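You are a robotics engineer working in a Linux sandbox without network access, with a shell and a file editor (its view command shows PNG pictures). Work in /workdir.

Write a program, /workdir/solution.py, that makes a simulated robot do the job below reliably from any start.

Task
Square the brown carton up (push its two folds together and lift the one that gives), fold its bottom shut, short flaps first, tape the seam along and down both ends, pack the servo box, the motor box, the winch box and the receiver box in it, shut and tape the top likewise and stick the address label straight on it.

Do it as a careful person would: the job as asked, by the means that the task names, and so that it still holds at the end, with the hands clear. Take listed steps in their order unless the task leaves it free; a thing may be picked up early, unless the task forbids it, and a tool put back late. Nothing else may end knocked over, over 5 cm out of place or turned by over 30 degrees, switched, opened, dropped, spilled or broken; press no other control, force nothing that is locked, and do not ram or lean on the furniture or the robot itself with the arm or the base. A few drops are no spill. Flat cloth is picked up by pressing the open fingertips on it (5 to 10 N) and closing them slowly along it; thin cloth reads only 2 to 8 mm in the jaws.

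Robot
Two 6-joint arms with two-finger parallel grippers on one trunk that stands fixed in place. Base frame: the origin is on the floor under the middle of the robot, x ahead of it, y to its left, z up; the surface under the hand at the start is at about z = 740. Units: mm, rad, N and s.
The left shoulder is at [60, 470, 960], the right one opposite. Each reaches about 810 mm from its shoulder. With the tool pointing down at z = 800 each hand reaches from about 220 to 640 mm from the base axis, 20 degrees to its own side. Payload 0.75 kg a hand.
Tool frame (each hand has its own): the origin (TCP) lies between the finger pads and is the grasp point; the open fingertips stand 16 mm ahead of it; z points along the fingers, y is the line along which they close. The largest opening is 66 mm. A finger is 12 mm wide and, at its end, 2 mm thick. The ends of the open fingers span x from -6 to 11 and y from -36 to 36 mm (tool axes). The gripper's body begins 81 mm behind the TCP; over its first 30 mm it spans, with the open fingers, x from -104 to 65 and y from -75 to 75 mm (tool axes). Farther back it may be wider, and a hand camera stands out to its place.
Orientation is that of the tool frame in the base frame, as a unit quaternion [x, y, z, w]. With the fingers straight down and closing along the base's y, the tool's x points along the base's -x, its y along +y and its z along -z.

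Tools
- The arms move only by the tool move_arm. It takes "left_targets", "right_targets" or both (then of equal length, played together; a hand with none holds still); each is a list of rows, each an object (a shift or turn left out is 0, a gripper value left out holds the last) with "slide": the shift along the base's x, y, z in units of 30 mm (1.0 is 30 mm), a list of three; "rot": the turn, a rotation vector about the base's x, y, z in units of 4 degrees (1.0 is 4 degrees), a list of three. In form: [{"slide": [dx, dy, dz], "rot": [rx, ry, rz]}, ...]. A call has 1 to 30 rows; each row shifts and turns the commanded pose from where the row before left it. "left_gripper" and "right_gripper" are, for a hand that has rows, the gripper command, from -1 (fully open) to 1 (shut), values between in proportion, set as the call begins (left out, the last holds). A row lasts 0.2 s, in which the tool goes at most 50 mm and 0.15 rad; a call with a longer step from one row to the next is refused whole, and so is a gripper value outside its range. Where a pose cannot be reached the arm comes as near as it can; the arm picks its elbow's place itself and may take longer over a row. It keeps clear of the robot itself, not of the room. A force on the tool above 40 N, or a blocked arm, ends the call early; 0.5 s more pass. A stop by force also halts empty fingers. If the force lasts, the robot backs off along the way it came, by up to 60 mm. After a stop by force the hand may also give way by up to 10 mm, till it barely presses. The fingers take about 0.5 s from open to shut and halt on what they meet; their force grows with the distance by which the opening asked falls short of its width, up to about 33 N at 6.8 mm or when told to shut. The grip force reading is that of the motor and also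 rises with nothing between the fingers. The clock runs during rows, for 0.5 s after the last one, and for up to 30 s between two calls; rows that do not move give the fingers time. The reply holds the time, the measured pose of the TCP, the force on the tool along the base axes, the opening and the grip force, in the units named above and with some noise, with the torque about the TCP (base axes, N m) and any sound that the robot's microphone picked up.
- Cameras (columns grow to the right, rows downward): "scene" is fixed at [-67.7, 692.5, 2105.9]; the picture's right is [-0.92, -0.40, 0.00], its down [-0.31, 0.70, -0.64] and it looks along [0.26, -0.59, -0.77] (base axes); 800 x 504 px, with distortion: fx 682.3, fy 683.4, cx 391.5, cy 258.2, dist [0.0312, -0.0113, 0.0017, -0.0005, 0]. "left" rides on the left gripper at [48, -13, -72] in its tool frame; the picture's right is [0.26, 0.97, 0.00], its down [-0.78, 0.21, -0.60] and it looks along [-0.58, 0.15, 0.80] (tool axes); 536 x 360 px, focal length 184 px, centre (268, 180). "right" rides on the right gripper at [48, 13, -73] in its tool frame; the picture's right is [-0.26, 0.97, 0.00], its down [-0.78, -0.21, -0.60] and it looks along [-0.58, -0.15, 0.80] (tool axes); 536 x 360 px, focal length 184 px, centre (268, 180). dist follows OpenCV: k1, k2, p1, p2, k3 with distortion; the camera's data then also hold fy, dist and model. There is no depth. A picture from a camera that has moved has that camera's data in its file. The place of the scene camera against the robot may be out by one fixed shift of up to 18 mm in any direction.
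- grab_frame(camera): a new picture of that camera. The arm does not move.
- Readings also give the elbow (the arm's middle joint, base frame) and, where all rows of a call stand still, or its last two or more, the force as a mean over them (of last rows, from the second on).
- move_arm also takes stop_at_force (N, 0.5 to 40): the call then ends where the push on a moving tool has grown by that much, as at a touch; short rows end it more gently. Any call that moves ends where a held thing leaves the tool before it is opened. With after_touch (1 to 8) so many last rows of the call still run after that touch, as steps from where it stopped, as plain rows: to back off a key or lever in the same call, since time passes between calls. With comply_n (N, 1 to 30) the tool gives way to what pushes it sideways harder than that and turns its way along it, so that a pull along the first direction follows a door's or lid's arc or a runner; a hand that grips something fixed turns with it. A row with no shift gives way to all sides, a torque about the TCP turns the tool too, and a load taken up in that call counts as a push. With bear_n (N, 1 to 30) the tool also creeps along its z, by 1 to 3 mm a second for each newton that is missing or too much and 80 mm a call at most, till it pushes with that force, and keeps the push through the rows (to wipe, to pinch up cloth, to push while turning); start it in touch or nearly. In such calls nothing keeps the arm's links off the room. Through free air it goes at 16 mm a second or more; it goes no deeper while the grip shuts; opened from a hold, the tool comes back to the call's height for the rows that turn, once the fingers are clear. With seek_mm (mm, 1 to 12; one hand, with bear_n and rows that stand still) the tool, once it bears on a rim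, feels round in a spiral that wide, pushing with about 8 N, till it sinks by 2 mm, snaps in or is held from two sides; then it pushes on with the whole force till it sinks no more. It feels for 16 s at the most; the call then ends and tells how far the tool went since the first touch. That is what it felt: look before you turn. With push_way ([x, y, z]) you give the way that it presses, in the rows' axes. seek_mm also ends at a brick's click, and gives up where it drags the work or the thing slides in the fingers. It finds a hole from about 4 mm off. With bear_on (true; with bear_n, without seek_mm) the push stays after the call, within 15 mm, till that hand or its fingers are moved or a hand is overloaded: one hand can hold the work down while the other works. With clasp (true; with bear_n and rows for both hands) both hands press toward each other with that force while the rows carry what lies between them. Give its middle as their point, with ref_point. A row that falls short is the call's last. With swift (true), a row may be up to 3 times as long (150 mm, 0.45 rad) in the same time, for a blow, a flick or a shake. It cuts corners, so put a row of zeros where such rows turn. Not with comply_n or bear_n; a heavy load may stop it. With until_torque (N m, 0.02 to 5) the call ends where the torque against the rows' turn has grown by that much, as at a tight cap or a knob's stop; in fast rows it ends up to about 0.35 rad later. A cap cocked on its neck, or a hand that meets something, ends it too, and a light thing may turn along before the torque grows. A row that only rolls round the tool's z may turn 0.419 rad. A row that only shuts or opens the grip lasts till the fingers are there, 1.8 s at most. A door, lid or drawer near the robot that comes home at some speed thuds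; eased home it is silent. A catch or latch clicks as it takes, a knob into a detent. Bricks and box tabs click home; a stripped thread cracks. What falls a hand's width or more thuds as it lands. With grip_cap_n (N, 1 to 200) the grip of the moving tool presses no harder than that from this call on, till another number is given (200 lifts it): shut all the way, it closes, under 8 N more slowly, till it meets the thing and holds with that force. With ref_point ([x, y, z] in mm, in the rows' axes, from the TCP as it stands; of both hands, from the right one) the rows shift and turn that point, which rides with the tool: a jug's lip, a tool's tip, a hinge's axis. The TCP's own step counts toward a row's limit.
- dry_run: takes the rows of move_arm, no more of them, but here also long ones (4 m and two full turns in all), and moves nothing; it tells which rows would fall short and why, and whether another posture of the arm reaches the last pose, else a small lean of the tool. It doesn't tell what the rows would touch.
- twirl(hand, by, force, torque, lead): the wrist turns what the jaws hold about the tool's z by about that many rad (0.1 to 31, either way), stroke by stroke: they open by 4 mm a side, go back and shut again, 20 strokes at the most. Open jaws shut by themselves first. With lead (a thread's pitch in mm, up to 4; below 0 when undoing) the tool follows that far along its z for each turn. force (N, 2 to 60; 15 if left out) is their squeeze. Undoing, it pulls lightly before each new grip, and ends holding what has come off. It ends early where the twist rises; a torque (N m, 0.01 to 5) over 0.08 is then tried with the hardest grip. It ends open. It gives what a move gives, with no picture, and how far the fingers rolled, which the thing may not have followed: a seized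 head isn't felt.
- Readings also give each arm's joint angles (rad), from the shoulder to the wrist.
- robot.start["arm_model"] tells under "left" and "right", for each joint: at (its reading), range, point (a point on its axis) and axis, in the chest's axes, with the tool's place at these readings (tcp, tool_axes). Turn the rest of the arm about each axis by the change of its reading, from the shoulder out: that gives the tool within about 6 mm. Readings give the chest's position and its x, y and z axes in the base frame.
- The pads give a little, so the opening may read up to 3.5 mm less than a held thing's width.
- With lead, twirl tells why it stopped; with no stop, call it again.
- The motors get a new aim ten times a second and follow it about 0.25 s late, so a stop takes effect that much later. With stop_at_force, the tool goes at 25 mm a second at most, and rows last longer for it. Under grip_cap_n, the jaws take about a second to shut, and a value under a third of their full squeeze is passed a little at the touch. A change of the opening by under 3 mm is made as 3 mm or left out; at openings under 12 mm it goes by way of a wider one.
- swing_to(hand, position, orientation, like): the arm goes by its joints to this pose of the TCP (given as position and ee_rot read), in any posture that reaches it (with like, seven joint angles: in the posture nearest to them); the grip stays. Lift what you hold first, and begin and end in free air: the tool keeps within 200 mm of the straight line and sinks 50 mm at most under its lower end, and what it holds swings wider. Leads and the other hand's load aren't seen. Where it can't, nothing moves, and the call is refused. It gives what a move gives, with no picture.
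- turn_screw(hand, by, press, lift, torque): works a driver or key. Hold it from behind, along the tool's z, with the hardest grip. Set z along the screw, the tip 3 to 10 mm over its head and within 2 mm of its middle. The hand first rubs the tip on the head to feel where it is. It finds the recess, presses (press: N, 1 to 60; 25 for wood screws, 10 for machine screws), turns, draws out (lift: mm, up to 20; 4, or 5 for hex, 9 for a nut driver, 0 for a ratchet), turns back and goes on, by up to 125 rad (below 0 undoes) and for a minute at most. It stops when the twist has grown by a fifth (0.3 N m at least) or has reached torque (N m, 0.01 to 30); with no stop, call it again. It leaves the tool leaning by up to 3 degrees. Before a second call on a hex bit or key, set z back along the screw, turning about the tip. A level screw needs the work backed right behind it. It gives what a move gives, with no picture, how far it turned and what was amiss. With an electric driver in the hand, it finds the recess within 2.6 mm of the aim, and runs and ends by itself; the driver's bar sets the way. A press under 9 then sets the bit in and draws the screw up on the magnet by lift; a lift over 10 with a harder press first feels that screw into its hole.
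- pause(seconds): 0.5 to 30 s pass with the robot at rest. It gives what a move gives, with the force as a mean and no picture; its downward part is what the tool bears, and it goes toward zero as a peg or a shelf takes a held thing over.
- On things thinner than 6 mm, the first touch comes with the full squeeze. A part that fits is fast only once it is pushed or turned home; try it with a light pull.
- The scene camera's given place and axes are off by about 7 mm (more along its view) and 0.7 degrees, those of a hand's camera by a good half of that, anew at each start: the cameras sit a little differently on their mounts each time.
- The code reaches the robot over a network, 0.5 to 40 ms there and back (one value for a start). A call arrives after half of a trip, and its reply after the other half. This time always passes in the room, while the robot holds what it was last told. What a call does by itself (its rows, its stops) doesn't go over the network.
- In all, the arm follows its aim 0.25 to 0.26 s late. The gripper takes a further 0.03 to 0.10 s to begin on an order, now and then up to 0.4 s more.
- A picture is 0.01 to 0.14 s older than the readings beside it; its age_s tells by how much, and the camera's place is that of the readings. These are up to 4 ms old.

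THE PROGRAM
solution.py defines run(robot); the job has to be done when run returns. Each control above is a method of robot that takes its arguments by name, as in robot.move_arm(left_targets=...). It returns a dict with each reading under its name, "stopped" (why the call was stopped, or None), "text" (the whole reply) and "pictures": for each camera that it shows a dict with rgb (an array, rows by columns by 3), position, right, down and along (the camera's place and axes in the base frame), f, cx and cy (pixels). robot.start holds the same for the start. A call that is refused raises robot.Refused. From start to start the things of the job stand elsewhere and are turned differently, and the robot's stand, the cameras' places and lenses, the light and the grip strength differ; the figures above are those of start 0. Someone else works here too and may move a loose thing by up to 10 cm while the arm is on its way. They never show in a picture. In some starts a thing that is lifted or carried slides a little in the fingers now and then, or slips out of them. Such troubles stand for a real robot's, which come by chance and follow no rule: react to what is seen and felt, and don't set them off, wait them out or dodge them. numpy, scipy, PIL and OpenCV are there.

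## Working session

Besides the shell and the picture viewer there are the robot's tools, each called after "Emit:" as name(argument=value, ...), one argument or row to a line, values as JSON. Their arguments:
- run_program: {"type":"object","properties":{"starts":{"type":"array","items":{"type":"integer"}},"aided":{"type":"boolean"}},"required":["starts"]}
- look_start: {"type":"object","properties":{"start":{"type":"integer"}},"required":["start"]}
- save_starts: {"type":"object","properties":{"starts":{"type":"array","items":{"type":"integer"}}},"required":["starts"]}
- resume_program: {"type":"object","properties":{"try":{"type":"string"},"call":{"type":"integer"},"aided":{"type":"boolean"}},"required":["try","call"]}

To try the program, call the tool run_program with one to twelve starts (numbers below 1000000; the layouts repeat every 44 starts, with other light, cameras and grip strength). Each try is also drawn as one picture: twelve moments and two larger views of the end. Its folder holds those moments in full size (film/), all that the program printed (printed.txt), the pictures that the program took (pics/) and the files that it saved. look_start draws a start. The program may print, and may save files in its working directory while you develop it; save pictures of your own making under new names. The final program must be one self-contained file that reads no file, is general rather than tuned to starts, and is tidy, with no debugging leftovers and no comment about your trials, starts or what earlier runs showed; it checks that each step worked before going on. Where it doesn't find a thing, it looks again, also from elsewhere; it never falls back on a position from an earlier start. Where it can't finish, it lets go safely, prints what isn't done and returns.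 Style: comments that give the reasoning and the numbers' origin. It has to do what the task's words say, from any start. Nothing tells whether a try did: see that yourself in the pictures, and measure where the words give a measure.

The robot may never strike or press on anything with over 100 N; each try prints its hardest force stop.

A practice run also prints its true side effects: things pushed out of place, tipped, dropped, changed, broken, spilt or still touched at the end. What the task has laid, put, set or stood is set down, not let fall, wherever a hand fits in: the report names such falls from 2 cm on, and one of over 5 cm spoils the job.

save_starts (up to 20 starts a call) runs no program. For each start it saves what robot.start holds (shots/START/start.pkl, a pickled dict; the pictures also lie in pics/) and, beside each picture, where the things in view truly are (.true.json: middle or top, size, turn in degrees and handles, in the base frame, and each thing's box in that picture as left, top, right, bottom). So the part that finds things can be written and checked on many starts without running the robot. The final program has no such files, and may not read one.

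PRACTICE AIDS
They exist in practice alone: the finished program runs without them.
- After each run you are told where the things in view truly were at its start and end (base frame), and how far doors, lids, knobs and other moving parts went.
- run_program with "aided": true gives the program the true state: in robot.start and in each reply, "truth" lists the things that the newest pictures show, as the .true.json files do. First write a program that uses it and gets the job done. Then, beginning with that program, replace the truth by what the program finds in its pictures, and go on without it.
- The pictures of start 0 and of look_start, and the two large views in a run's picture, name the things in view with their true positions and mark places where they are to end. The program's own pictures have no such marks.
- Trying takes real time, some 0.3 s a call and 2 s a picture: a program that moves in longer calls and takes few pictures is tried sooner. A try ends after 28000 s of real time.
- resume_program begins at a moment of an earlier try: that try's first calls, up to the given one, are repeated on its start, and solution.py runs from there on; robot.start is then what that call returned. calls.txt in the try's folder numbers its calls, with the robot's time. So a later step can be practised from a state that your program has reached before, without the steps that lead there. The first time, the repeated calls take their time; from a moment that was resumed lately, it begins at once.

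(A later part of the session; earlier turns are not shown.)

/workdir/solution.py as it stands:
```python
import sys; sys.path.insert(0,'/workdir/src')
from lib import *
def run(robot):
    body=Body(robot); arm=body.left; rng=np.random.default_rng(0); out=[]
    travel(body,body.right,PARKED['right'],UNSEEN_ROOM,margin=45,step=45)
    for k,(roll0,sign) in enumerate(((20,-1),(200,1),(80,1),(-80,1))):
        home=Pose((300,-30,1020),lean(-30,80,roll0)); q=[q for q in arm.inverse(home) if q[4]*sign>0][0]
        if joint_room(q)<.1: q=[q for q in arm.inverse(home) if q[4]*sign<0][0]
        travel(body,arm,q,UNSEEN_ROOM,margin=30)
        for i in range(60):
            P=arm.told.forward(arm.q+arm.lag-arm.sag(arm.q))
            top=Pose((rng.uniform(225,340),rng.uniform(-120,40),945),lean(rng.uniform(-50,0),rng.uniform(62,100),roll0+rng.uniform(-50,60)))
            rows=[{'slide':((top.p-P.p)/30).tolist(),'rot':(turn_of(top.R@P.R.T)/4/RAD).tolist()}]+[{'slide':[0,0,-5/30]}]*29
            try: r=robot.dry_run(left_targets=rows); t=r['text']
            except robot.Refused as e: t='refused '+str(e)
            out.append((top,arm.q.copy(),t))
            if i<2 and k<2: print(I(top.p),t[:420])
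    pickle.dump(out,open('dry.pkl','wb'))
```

```bash
cd /workdir && wc -l src/*.py && cat dev.sh build.sh
```

```text
    34 src/dv.py
   179 src/lib.py
   190 src/p1_geom.py
   221 src/p2_arm.py
   138 src/p3_room.py
   188 src/p4_plan.py
   338 src/p5_eye.py
   196 src/p6_things.py
   297 src/p7_know.py
   947 src/p8_steps.py
   154 src/p9_run.py
    19 src/vis0.py
  2901 total
#!/bin/bash
cat > /workdir/solution.py <<F
import sys; sys.path.insert(0,'/workdir/src')
from lib import *
def run(robot):
    LIMIT[0]=${1:-5}; drive(robot)
F
#!/bin/bash
# concatenates the parts into one self-contained file
cd /workdir; out=${1:-solution.py}
cat src/head.txt src/p[0-9]*.py > $out
python -c "import ast,sys; ast.parse(open('$out').read())" && wc -l $out
```

```bash
cd /workdir && cat src/head.txt src/p1_geom.py src/p2_arm.py
```

```text
"""Squares a flat carton up, shuts and tapes its bottom, packs it, shuts and tapes its top, and labels it.

The hands first survey the table, which also calibrates their joints and cameras. From then on each
step is chosen from what the cameras show, planned clear of the other things, and checked by a new
look. Units are mm, rad and N, in the robot's base frame.
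"""
from collections import Counter, namedtuple
from copy import copy
from functools import lru_cache, partial
from itertools import product

import numpy as np
import cv2
from scipy.spatial import ConvexHull
from scipy.spatial.transform import Rotation as Rot

# ---------------------------------------------------------------- geometry

TABLE = 740.0
X, Y, Z = np.eye(3)
RAD = np.pi / 180


def vec(*a):
    return np.array(a, float)


def unit(v):
    v = np.asarray(v, float)
    return v / np.linalg.norm(v)


def rx(a):
    c, s = np.cos(a), np.sin(a)
    return np.array([[1, 0, 0], [0, c, -s], [0, s, c]])


def ry(a):
    c, s = np.cos(a), np.sin(a)
    return np.array([[c, 0, s], [0, 1, 0], [-s, 0, c]])


def rz(a):
    c, s = np.cos(a), np.sin(a)
    return np.array([[c, -s, 0], [s, c, 0], [0, 0, 1]])


def turn(w):
    return cv2.Rodrigues(np.asarray(w, float))[0]


def turn_of(R):
    return Rot.from_matrix(R).as_rotvec()


def frame(z, x=None, y=None):
    """Axes with z as given and x (or y) as near as can be to the hint."""
    z = unit(z)
    if x is not None:
        x = unit(x - z * np.dot(x, z))
        return np.column_stack([x, np.cross(z, x), z])
    y = unit(y - z * np.dot(y, z))
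    return np.column_stack([np.cross(y, z), y, z])


class Pose:
    """A rigid placement: pose @ pose composes, pose(points) carries points over."""

    def __init__(self, p=(0, 0, 0), R=None):
        self.p = np.array(p, float)
        self.R = np.eye(3) if R is None else np.array(R, float)

    def __call__(self, points):
        return np.asarray(points, float) @ self.R.T + self.p

    def __matmul__(self, other):
        return Pose(self(other.p), self.R @ other.R)

    def inv(self):
        return Pose(-self.R.T @ self.p, self.R.T)

    def local(self, points):
        return (np.asarray(points, float) - self.p) @ self.R

    def shifted(self, d):
        return Pose(self.p + d, self.R)

    def toward(self, other, t):
        return Pose(self.p + t * (other.p - self.p), turn(t * turn_of(other.R @ self.R.T)) @ self.R)

    def gap(self, other):
        return np.linalg.norm(other.p - self.p), np.linalg.norm(turn_of(other.R @ self.R.T))

    @property
    def yaw(self):
        return np.arctan2(self.R[1, 0], self.R[0, 0])


def nudge(x):
    """A small motion from three shifts in mm and three turns in degrees."""
    return Pose(x[:3], turn(x[3:6] * RAD))


def placed(point, R, at):
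    """The pose with axes R whose own point `point` lies at `at`."""
    return Pose(np.asarray(at, float) - R @ np.asarray(point, float), R)


DOWN = frame(-Z, x=-X)
TIP = vec(2, 0, 16)     # the middle between the fingertips, in the tool frame


def lean(toward, tilt, roll):
    """Tool axes: tilted from straight down toward a bearing, in degrees. Roll 0 has the camera below."""
    return rz(toward * RAD) @ ry(-tilt * RAD) @ DOWN @ rz(roll * RAD)


def leans(towards, tilts, rolls, axes=np.eye(3)):
    return [axes @ lean(*angles) for angles in product(towards, tilts, rolls)]

# ---------------------------------------------------------------- the arms' kinematics

SIDE = {'left': 1, 'right': -1}
# Links and joint ranges as in robot.start["arm_model"], without its fixed third joint. The first
# joint ends where dry_run has the arm meet the body.
UPPER, FORE, HAND = vec(60, 0, 300), 300.0, 200.0
Q_LOW = vec(-3.054, -1.815, 0.035, -3.054, -1.832, -3.054)
Q_HIGH = vec(1.91, 1.221, 3.106, 3.054, 2.199, 3.054)


def joint_room(q):
    return min((q - Q_LOW).min(), (Q_HIGH - q).min())


class Links:
    """How an arm's six joint angles place its tool; the left arm mirrors the right."""

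    def __init__(self, hand, error=Pose()):
        self.hand, self.side = hand, SIDE[hand]
        self.shoulder = Pose((60, 470 * self.side, 960)) @ error

    def chain(self, q):
        """Tool pose, elbow and wrist."""
        m = -self.side
        R = self.shoulder.R @ rz(m * q[0]) @ ry(q[1])
        elbow = self.shoulder.p + R @ UPPER
        R = R @ ry(q[2])
        wrist = elbow + R[:, 2] * FORE
        R = R @ rz(m * q[3]) @ ry(q[4]) @ rz(m * q[5])
        return Pose(wrist + R[:, 2] * HAND, R), elbow, wrist

    def forward(self, q):
        return self.chain(q)[0]

    def slack(self, pose):
        """By how many mm the arm is short of full stretch at a tool pose."""
        return np.linalg.norm(UPPER) + FORE - np.linalg.norm(pose.p - pose.R[:, 2] * HAND - self.shoulder.p)

    def inverse(self, pose):
        """Both wrist postures for a tool pose."""
        m = -self.side
        d = self.shoulder.local(pose.p - pose.R[:, 2] * HAND)
        upper, r = np.linalg.norm(UPPER), np.linalg.norm(d)
        bend = np.arccos(np.clip((r * r - upper ** 2 - FORE ** 2) / (2 * upper * FORE), -1, 1))
        crank = np.arctan2(UPPER[0], UPPER[2])
        yaw = np.arctan2(d[1], d[0])
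        q2 = (np.arctan2(np.hypot(d[0], d[1]), d[2]) - crank
              - np.arctan2(FORE * np.sin(bend), upper + FORE * np.cos(bend)))
        M = (self.shoulder.R @ rz(yaw) @ ry(q2 + bend + crank)).T @ pose.R
        return [vec(m * yaw, q2, bend + crank, m * np.arctan2(s * M[1, 2], s * M[0, 2]),
                    s * np.arccos(np.clip(M[2, 2], -1, 1)), m * np.arctan2(s * M[2, 1], -s * M[2, 0]))
                for s in (1, -1)]

    def follow(self, pose, near):
        """The posture for a pose that lies next to `near`, with the rolls unwrapped."""
        both = [near + (q - near + np.pi) % (2 * np.pi) - np.pi for q in self.inverse(pose)]
        return min(both, key=lambda q: np.abs(q - near).sum())

    def postures(self, pose):
        """The postures that reach a pose with some room to the joints' stops."""
        return [q for q in self.inverse(pose) if joint_room(q) > 0.1] if self.slack(pose) > 4 else []

    def traced(self, q, poses):
        """The postures along poses, starting next to q; None if the arm cannot follow them."""
        track = []
        for pose in poses:
            before, q = q, self.follow(pose, q)
            if self.slack(pose) < 3 or joint_room(q) < 0.06 or (track and np.abs(q - before).max() > 0.9):
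                return None
            track.append(q)
        return track

    def jacobian(self, q):
        """How the fingertips move (mm) for a radian of each joint."""
        here = self.forward(q)(TIP)
        return np.array([self.forward(q + 1e-4 * e)(TIP) - here for e in np.eye(6)]) / 1e-4

# ---------------------------------------------------------------- moving

class Trouble(Exception):
    """A step cannot be done or did not work."""


# The joints as fitted to their readings: springs that sag under the arm's weight, with a friction
# that lets them trail their aim, the more so the more they carry.
STIFF = vec(215, 215, 215, 80, 165, 80)      # N m a radian
WEIGHTS = vec(9.7, 3.8, 2.7)                 # N at elbow, wrist and tool
FRICTION, LOAD_FRICTION = vec(0.18, 0.69, 0.32, 0.16, 0.25, 0.21) * RAD, 0.41
ROWS = 30                                    # the most in one call
OPEN = 66.0


@lru_cache(maxsize=None)
def hand_balls(width):
    """The gripper as balls (x, y, z, radius) in the tool frame, from its data and its pictures."""
    balls = []
    for s in (1, -1):
        for z, half_x, r, gap in ((14.5, 4, 1.5, 0), (8, 5, 3, 0), (-3, 7, 4.5, 1), (-14, 8, 6.5, 2),
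                                  (-27, 10, 9, 3), (-42, 14, 11, 4), (-56, 17, 11, 5), (-70, 14, 11, 5)):
            balls += [(2 + x, s * (width / 2 + gap + r), z, r) for x in (-half_x, half_x)]
    balls += [(x, y, -91, 13) for x in (-12, 12) for y in np.linspace(-64, 64, 7)]       # rail
    balls += [(52, y, -82, 15) for y in (-12, 12)]                                       # camera
    balls += [(x, y, z, r) for x, z, r in ((-45, -128, 14), (-70, -128, 17), (-88, -118, 17), (-95, -107, 11))
              for y in (r - 25, 25 - r)]                                                 # its stalk
    balls += [(0, 0, z, 30) for z in (-125, -160, -195)]                                 # wrist
    return np.array(balls, float)


class Arm(Links):
    def __init__(self, hand):
        super().__init__(hand)
        self.told = Links(hand)        # the arm as the robot takes it to be
        self.offset = np.zeros(6)      # true joint angle minus its reading
        self.lag = np.zeros(6)         # aim minus reading, but for the sag
        self.goal = None               # the true pose last asked for
        self.asked = OPEN              # the opening last asked for
        self.load = None               # balls round what it holds, in the tool frame
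        self.bearing = False           # whether it was left pressing down

    def correct(self, errors):
        """Takes in the errors of its six readings (degrees) and of its shoulder's pose."""
        self.offset, self.shoulder = errors[:6] * RAD, self.told.shoulder @ nudge(errors[6:])
        return self

    def holding(self, balls=None, pose=Pose()):
        """The arm as it stands now, bare or with the balls of a thing at a pose in its tool frame."""
        arm = copy(self)
        arm.load = None if balls is None else np.column_stack([pose(balls[:, :3]), balls[:, 3]])
        return arm

    def read(self, reply):
        self.q = np.array(reply[self.hand + '_joint angles'])[[0, 1, 3, 4, 5, 6]]
        self.width = reply[self.hand + '_gripper_width']

    @property
    def joints(self):
        return self.q + self.offset

    @property
    def pose(self):
        return self.forward(self.joints)

    def balls(self, q=None):
        """Hand, load and links as balls in the base frame."""
        tool, elbow, wrist = self.chain(self.joints if q is None else q)
        own = hand_balls(round(self.width))
        own = own if self.load is None else np.vstack([own, self.load])
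        t = np.linspace(0.1, 1, 7)[:, None]
        links = np.vstack([wrist + t * (elbow - wrist), elbow + t[:5] * (self.shoulder.p - elbow)])
        return np.vstack([np.column_stack([tool(own[:, :3]), own[:, 3]]), np.column_stack([links, [42.0] * len(links)])])

    def sag(self, q):
        """How far the arm's weight takes each joint past its aim."""
        def energy(q):
            tool, elbow, wrist = self.chain(q)
            return WEIGHTS @ (elbow[2], wrist[2], tool.p[2]) / 1000

        return (energy(q) - np.array([energy(q + 1e-4 * e) for e in np.eye(6)])) / 1e-4 / STIFF

    def lead(self, lag, q):
        """The part of a lag that friction accounts for. A little too small a lead converges; too large a one would hunt."""
        most = 0.9 * (FRICTION + LOAD_FRICTION * np.abs(self.sag(q)))
        return np.clip(lag, -most, most)

    def braced(self, pose, force, standing=False):
        """What to ask of the soft arm so that it is at `pose` while its tips push with `force`.

        While the arm stands, friction carries the load on its three pitch joints.
        """
        q = self.follow(pose, self.joints)
        give = self.jacobian(q) @ force / 1000 / STIFF
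        return self.forward(q + give * (vec(1, 0, 0, 1, 0, 1) if standing else 1))


class Body:
    """Both arms, commanded in true poses."""

    def __init__(self, robot):
        self.robot = robot
        self.left, self.right = self.arms = Arm('left'), Arm('right')
        self.take(robot.start)
        for arm in self.arms:
            arm.goal = arm.pose

    def take(self, reply):
        self.reply = reply
        for arm in self.arms:
            arm.read(reply)

    def call(self, control, **arguments):
        try:
            self.take(getattr(self.robot, control)(**arguments))
        except self.robot.Refused as refusal:
            raise Trouble('the robot refused a move (%s)' % refusal)

    def other(self, arm):
        return self.right if arm is self.left else self.left

    def play(self, tracks, press=(), unled=(), grips=None, rest=0, **options):
        """Runs one pose or posture a row for each arm in `tracks`; tells why it stopped, or None.

        The aim is raised by the sag, and led by the friction in the way that each joint moves.
        An arm in `press` is meant to be held back by something, so its lag is taken as real. For
        a free arm any lag beyond the friction is a drift or a load, and is made up for.
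        """
        count = max(len(t) for t in tracks.values())
        for first in range(0, count, ROWS - rest):
            call, aims = dict(options), {}
            for arm, track in tracks.items():
                q, lag = arm.q, arm.lag
                before = arm.told.forward(q + lag - arm.sag(q))
                rows = []
                for k in range(first, min(first + ROWS - rest, count)):
                    to = track[min(k, len(track) - 1)]
                    arm.goal = to if isinstance(to, Pose) else arm.forward(to)
                    step = (arm.follow(to, q + arm.offset) if isinstance(to, Pose) else to) - arm.offset - q
                    q = q + step
                    lag = arm.lead(lag + 8 * step, q) * (arm not in unled)
                    aim = arm.told.forward(q + lag - arm.sag(q))
                    slide, rot = aim.p - before.p, turn_of(aim.R @ before.R.T)
                    # A row may go 50 mm and 0.15 rad; what is left over goes into the next one.
                    part = min(1, 49 / (np.linalg.norm(slide) + 1e-9), 0.147 / (np.linalg.norm(rot) + 1e-9))
                    before = before.toward(aim, part)
                    rows.append({'slide': (part * slide / 30).tolist(), 'rot': (part * rot / (4 * RAD)).tolist()})
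                aims[arm] = arm.told.follow(before, q)
                call[arm.hand + '_targets'] = rows + [{'slide': [0, 0, 0]}] * rest
            for arm, width in (grips or {}).items():
                arm.asked = width
                call[arm.hand + '_gripper'] = float(np.clip(1 - 2 * width / OPEN, -1, 1))
            self.call('move_arm', **call)
            stopped = self.reply['stopped']
            for arm, aim in aims.items():
                lag = aim - arm.q + arm.sag(arm.q)
                arm.lag = lag if arm in press else arm.lead(lag, arm.q)
                if stopped:      # the robot then aims at where it is
                    arm.goal, arm.lag = arm.pose, arm.sag(arm.q)
            if stopped:
                return stopped
        return None

    def move(self, paths, step=30.0, **options):
        """Straight pieces through the given poses, the arms keeping time with each other."""
        tracks = {arm: [] for arm in paths}
        at = {arm: arm.goal if arm in options.get('press', ()) else arm.pose for arm in paths}
        for k in range(max(len(p) for p in paths.values())):
            to = {arm: path[min(k, len(path) - 1)] for arm, path in paths.items()}
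            gaps = [at[arm].gap(to[arm]) for arm in paths]
            n = int(np.ceil(max(1, *[max(d / step, a / min(0.12, step / 150)) for d, a in gaps])))
            for arm in paths:
                tracks[arm] += [at[arm].toward(to[arm], (i + 1) / n) for i in range(n)]
            at = to
        return self.play(tracks, **options)

    def go(self, arm, *path, within=None, **options):
        """Moves one arm; with `within` it then corrects till it is that near (mm)."""
        stopped = self.move({arm: path}, **options)
        for _ in range(4 if within else 0):
            d, a = arm.pose.gap(path[-1])
            if stopped or (d < within and a < within / 150):
                break
            stopped = self.move({arm: [path[-1]]})
        return stopped

    def carry(self, arm, path, within=2, **options):
        """Moves a hand that holds something."""
        if self.go(arm, *path, within=within, **options):
            raise Trouble('the %s hand was stopped or lost its hold' % arm.hand)

    def push(self, arm, path, **options):
        """Moves one arm against something that holds it back."""
        if self.move({arm: path}, press=[arm], **options):
            raise Trouble('the %s hand was stopped' % arm.hand)

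    def turn_wrist_over(self, arm):
        """Next to a straight wrist the tool's poses do not tell its two rolls apart, so this goes by the joints."""
        q = arm.q * vec(1, 1, 1, 1, -1, 1)
        to = arm.told.forward(q)
        self.call('swing_to', hand=arm.hand, position=to.p.tolist(), orientation=Rot.from_matrix(to.R).as_quat().tolist(),
                  like=np.insert(q, 2, 0).tolist())
        arm.goal, arm.lag = arm.pose, q - arm.q + arm.sag(arm.q)
        if np.abs(q - arm.q).max() > 0.2:
            raise Trouble('the %s wrist does not turn over' % arm.hand)

    def hands(self, widths, **options):
        """Sets the openings while the arms stand still."""
        call = {}
        for arm, width in widths.items():
            if width != arm.asked or options:
                arm.asked = width
                call[arm.hand + '_targets'] = [{'slide': [0, 0, 0]}] * 3
                call[arm.hand + '_gripper'] = float(np.clip(1 - 2 * width / OPEN, -1, 1))
        if call:
            self.call('move_arm', **call, **options)

    def grip(self, arm, width, **options):
        self.hands({arm: width}, **options)
        return arm.width
```

```bash
cd /workdir && cat src/p3_room.py src/p4_plan.py
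```

```text
# ---------------------------------------------------------------- what is in the way

class Block:
    """A box: pose of its middle and its half sizes."""

    def __init__(self, pose, size):
        self.pose, self.half = pose, np.asarray(size, float) / 2


def span(pose, low, high):
    """The block between two corners given in `pose`."""
    low, high = np.asarray(low, float), np.asarray(high, float)
    return Block(pose @ Pose((low + high) / 2), np.abs(high - low))


class Blocks:
    """Many blocks, asked at once."""

    def __init__(self, blocks):
        self.R = np.array([b.pose.R for b in blocks])
        self.p = np.array([b.pose.p @ b.pose.R for b in blocks])[:, None]
        self.half = np.array([b.half for b in blocks])[:, None]

    def clearance(self, balls):
        d = np.abs(balls[:, :3] @ self.R - self.p) - self.half
        return (np.sqrt((np.maximum(d, 0) ** 2).sum(-1)) + np.minimum(d.max(-1), 0) - balls[:, 3]).min()


def apart(a, b):
    return (np.linalg.norm(a[:, None, :3] - b[None, :, :3], axis=2) - a[:, None, 3] - b[None, :, 3]).min()


# ---------------------------------------------------------------- the carton

# Sizes between the creases, measured on the pictures. The carton's frame has its origin in the
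# middle of the front wall's outer face; x runs from the bottom to the top, y along the wall to the
# left, z toward the back wall. Lying flat or squared up, its axes are about the robot's.
LONG, WIDE, HIGH, FLAP, CARD = 240.0, 170.0, 101.0, 85.0, 4.0
WALLS = ('front', 'left', 'back', 'right')


class Carton:
    """Its pose, the angle between front and left wall, and how far each flap is folded in."""

    def __init__(self, pose, shear=np.pi / 2, folds=None):
        self.pose, self.shear, self.folds = pose, shear, dict(folds or {})

    @staticmethod
    def standing(place, yaw, up, shear=np.pi / 2, folds=None):
        """On the table with the end `up` uppermost; at yaw 0 its left wall is on the left."""
        way = 1 if up == 'bottom' else -1
        foot = HIGH / 2 + (FLAP if up == 'bottom' else CARD)
        R = rz(yaw) @ ry(way * np.pi / 2)
        return Carton(placed(Carton(Pose(), shear).middle + X * way * foot, R, vec(*place[:2], TABLE)), shear, folds)

    @property
    def middle(self):
        return self.pose([0, -WIDE / 2 * np.cos(self.shear), WIDE / 2 * np.sin(self.shear) + CARD / 2])

    @property
    def yaw(self):
        return np.arctan2(-self.pose.R[0, 1], self.pose.R[1, 1])

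    @property
    def up(self):
        """The end that is uppermost, or None while it lies."""
        return None if abs(self.pose.R[2, 0]) < 0.7 else 'top' if self.pose.R[2, 0] > 0 else 'bottom'

    def swing_to(self, yaw):
        """The least turn to a yaw; the carton looks the same from the front and from behind."""
        return (yaw - self.yaw + np.pi / 2) % np.pi - np.pi / 2

    def near(self, place, yaw, mm, degrees):
        return np.linalg.norm(self.middle[:2] - place) < mm and abs(self.swing_to(yaw)) < degrees * RAD

    def moved(self, motion):
        return Carton(motion @ self.pose, self.shear, self.folds)

    def sheared(self, shear):
        """Lying, it keeps its lower wall; standing, its middle."""
        other = Carton(self.pose, shear, self.folds)
        return other.moved(Pose(self.middle - other.middle)) if self.up else other

    @property
    def rim(self):
        """The middle of a standing carton's upper rim; x runs along the seam, away from the left arm."""
        along = self.pose.R[:, 1] * np.sign(self.pose.R[:, 1] @ vec(0.6, -0.8, 0))
        return Pose(self.middle + Z * HIGH / 2, frame(Z, x=along))

    def folded(self, folds):
        return Carton(self.pose, self.shear, {**self.folds, **folds})

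    def plates(self):
        """Walls and flaps as name: (pose, length, height).

        A plate's y runs along its crease from the pose's origin, x away from it, z into the carton.
        """
        up = vec(0, -np.cos(self.shear), np.sin(self.shear)) * WIDE
        corners = [vec(0, -LONG / 2, CARD / 2), vec(0, LONG / 2, CARD / 2)]
        corners += [corners[1] + up, corners[0] + up]
        plates = {}
        for k, wall in enumerate(WALLS):
            a, b = corners[k], corners[(k + 1) % 4]
            length, short = (WIDE, True) if k % 2 else (LONG, False)
            along = (b - a) / length
            middle = self.pose @ Pose((a + b) / 2, np.column_stack([X, along, vec(0, -along[2], along[1])]))
            plates[wall] = middle @ Pose((-HIGH / 2, 0, 0)), length, HIGH
            for end, R in (('top', np.eye(3)), ('bottom', rz(np.pi))):
                crease = Pose(R[:, 0] * (HIGH / 2 - CARD * short), R @ ry(-self.folds.get((wall, end), 0.0)))
                plates[wall, end] = middle @ crease, length - 5, FLAP
        return plates

    def plate(self, name):
        return self.plates()[name][0]

    @property
    def upper_flaps(self):
        """In the order of folding: the short ones on the left and right, then the long ones at the rim's +y and -y."""
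        inward, R = {wall: self.plate(wall).R[:, 2] for wall in WALLS}, self.rim.R
        return [(max(WALLS, key=lambda wall: inward[wall] @ way), self.up) for way in (R[:, 0], -R[:, 0], -R[:, 1], R[:, 1])]

    @property
    def loose_flaps(self):
        """The upper flaps that no other one lies on."""
        flaps = self.upper_flaps if self.up else []
        return flaps[2:] if any(self.fold(flap) > 28 for flap in flaps[2:]) else flaps

    def fold(self, flap):
        """In degrees."""
        return self.folds.get(flap, 0) / RAD

    def blocks(self, without=(), only=None):
        return [span(pose, (0, -length / 2, -CARD / 2), (height, length / 2, CARD / 2))
                for name, (pose, length, height) in self.plates().items() if name not in without and only in (None, name)]

    def encloses(self, point):
        return bool(self.up) and np.all(np.abs(self.rim.local(point)[:2]) < (LONG / 2, WIDE / 2))

# ---------------------------------------------------------------- finding a way

def between(poses, step=25.0):
    """The poses with more of them put in between."""
    out = [poses[0]]
    for a, b in zip(poses, poses[1:]):
        d, angle = a.gap(b)
        n = int(np.ceil(max(1, d / step, angle * 200 / step)))
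        out += [a.toward(b, (i + 1) / n) for i in range(n)]
    return out


class Space:
    """How clear an arm's postures are of the things, the table and the other arm."""

    def __init__(self, body, arm, blocks):
        self.arm, self.other = arm, body.other(arm).balls()
        self.blocks = Blocks(list(blocks) + [span(Pose(), (-400, -1200, 600), (1400, 1200, TABLE))]
                             + [span(Pose(), (-400, -700, 600), (175, 700, 820))]
                             + [span(a.shoulder, (-100, -75, -250), (60, 75, -70)) for a in body.arms])

    def room(self, q):
        balls = self.arm.balls(q)
        return min(self.blocks.clearance(balls), apart(balls, self.other) - 10)

    def free(self, a, b, need):
        """Whether the straight way in the joints keeps the clearance that `need` asks for."""
        n = int(np.abs(b - a) @ REACH / 18) + 2
        steps = (a + t * (b - a) for t in np.random.default_rng(0).permutation(np.linspace(0, 1, n)))
        return all(self.room(q) >= need(q) for q in steps)

    def handy(self, q, like):
        """Whether rows of tool poses can lead through a posture: wrist and elbow bent, and the wrist off the shoulder's axis."""
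        out = np.hypot(*self.arm.shoulder.local(self.arm.chain(q)[2])[:2])
        return joint_room(q) > 0.1 and q[4] * np.sign(like[4]) > 0.25 and q[2] > 0.6 and out > 130 and q[1] + q[2] > 0

    def way(self, a, b, margin):
        """Postures from a to b, from two random trees. Near ends that are tight themselves the margin is eased."""
        ends = [(q, self.room(q) - 1.5) for q in (a, b)]

        def need(q):
            return min([margin] + [r + 0.04 * max(0, np.abs(q - e) @ REACH - 60) for e, r in ends])

        if self.free(a, b, need):
            return [a, b]
        rng = np.random.default_rng(1)
        trees = [[a]], [[b]]
        for k in range(4000):
            mine, theirs = trees[k % 2], trees[1 - k % 2]
            aim = mine[rng.integers(len(mine))][-1]
            if k % 3 == 0 or k < 12:      # most ways out lead up, or back along the fingers
                here = self.arm.forward(aim)
                aim = self.arm.follow(here.shifted(Z * rng.uniform(20, 120) - here.R[:, 2] * rng.uniform(0, 60)), aim)
            else:
                aim = aim + rng.normal(size=6) * rng.choice([25, 60, 130]) / REACH
            near, meet = (min(tree, key=lambda branch: np.abs(branch[-1] - aim) @ REACH) for tree in (mine, theirs))
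            if self.handy(aim, a) and self.free(near[-1], aim, need):
                mine.append(near + [aim])
                if self.free(aim, meet[-1], need):
                    path = (mine[-1] + meet[::-1])[::1 if k % 2 else -1]
                    return self.shortened(self.shortened(path, need)[::-1], need)
        raise Trouble('the %s arm finds no free way' % self.arm.hand)

    def shortened(self, path, need):
        path = [a + t * (b - a) for a, b in zip(path, path[1:]) for t in (0, 0.33, 0.67)] + path[-1:]
        kept = [0]
        while kept[-1] < len(path) - 1:
            i = kept[-1]
            kept.append(next(j for j in range(len(path) - 1, i, -1) if j == i + 1 or self.free(path[i], path[j], need)))
        return [path[i] for i in kept]

    def gate(self, a, b, margin):
        """A posture between a and b with room to swing the wrist through straight."""
        level = a[4] / (a[4] - b[4])
        for aside, lift, stretch in product((0, 0.35, 0.8), (0, 0.25, 0.5, 0.8), (0, 0.4)):
            for t in sorted(np.linspace(0, 1, 7), key=lambda t: abs(t - level)):
                ends = [a + t * (b - a) - vec(aside, lift, stretch, 0, 0, 0) for _ in range(2)]
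                ends[0][4], ends[1][4] = 0.35 * np.sign(a[4]), 0.35 * np.sign(b[4])
                if self.handy(ends[0], a) and self.arm.forward(ends[0]).p[0] > 180 and self.free(*ends, lambda q: margin + 10):
                    return ends[0]
        raise Trouble('the %s arm has no room to turn its wrist over' % self.arm.hand)


# About how far the hand's parts go, in mm, for a radian of each joint.
REACH = vec(550, 550, 450, 180, 250, 110)


def swing(body, arm, way, step=35.0):
    """Moves the arm through these postures, straight in its joints."""
    track = []
    for a, b in zip(way, way[1:]):
        poses = [arm.forward(a + t * (b - a)) for t in np.linspace(0, 1, 9)]
        d, angle = np.max([p.gap(n) for p, n in zip(poses, poses[1:])], axis=0) * 8
        n = int(np.ceil(max(1, d / step, angle * 280 / step, np.abs(b - a).max() * 250 / step)))
        track += [a + (b - a) * (i + 1) / n for i in range(n)]
    if body.play({arm: track + track[-1:]}):
        raise Trouble('the %s arm met something on its way' % arm.hand)


def retreat(body, arm, *shifts, step=18.0):
    """Takes the fingertips away by these steps. Where the wrist would come straight or to a stop, it is kept stiff."""
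    way = [arm.joints]
    for shift in shifts:
        n = int(np.linalg.norm(shift) / 20) + 1
        for _ in range(n):
            before = way[-1]
            aim = arm.forward(before).shifted(shift / n)
            q = arm.follow(aim, before)
            if (q[4] * np.sign(before[4]) < min(0.3, abs(before[4])) or joint_room(q) < min(0.08, joint_room(before))
                    or arm.slack(aim) < 8):
                q = before.copy()
                for _ in range(5):
                    J = arm.jacobian(q)[:3]
                    q[:3] += np.linalg.solve(J @ J.T + 900 * np.eye(3), J @ (aim(TIP) - arm.forward(q)(TIP)))
            way.append(q)
    swing(body, arm, way, step + 3)


def travel(body, arm, goal, blocks, margin=22.0, within=None, step=35.0):
    """Takes the arm round the things to a posture, or to a pose in the nearest posture."""
    if isinstance(goal, Pose):
        choice = arm.postures(goal)
        if not choice:
            raise Trouble('the %s arm cannot reach its place' % arm.hand)
        goal = min(choice, key=lambda q: np.abs(q - arm.joints) @ REACH)
    space = Space(body, arm, blocks)
    if arm.joints[4] * goal[4] < 0:
        swing(body, arm, space.way(arm.joints, space.gate(arm.joints, goal, margin), margin), step)
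        body.turn_wrist_over(arm)
    swing(body, arm, space.way(arm.joints, goal, margin), step)
    if within:
        end = arm.forward(goal)
        if max(np.multiply(arm.pose.gap(end), (1, 150))) > within:
            body.go(arm, end, within=within)


Plan = namedtuple('Plan', 'arm path posture room')


def choose(body, arm, options, blocks, work=(), beyond=(), enough=15.0, step=30.0):
    """The best of several lists of poses, with the posture to begin it in and its clearance.

    `blocks` must be kept clear of all along; `work` is what the fingers are meant to touch, so only
    the rest of the hand must keep clear of it, and only in the first two poses. Poses `beyond`
    the path's end need only be within reach.
    """
    space = Space(body, arm, blocks)
    work = Blocks(work) if work else None
    best = None
    for poses in options:
        for q in arm.postures(poses[0]):
            dense = between(poses, step)
            track = arm.traced(q, dense)
            if not track or not arm.traced(track[-1], between([poses[-1], *beyond], step)):
                continue
            # Soft joints track badly at full stretch, next to a stop and with a straight wrist.
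            score = -np.abs(q - arm.joints) @ REACH / 700
            score -= max(0, 35 - min(arm.slack(p) for p in poses)) / 4
            score -= max(0, 0.3 - min(joint_room(t) for t in track)) * 25
            score -= max(0, 0.4 - min(abs(t[4]) for t in track)) * 50
            room = enough
            for k, t in enumerate(track):
                if best and score + room < best[0]:
                    break
                balls = arm.balls(t)
                body_balls = balls[balls[:, 3] > 6]
                room = min(room, space.blocks.clearance(body_balls), apart(balls, space.other) - 5)
                if work and k <= len(between(poses[:2], step)) - 1:
                    room = min(room, work.clearance(balls[balls[:, 3] > 11.5]))
            if not best or score + room > best[0]:
                best = score + room, Plan(arm, poses, q, room)
    if not best:
        raise Trouble('the %s arm has no posture for its next step' % arm.hand)
    return best[1]


def possible(plan, cases):
    """What `plan` gives for those cases that it can deal with."""
    found = []
    for case in cases:
        try:
            found.append(plan(case))
        except Trouble as trouble:
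            last = trouble
    if not found:
        raise last
    return found
```

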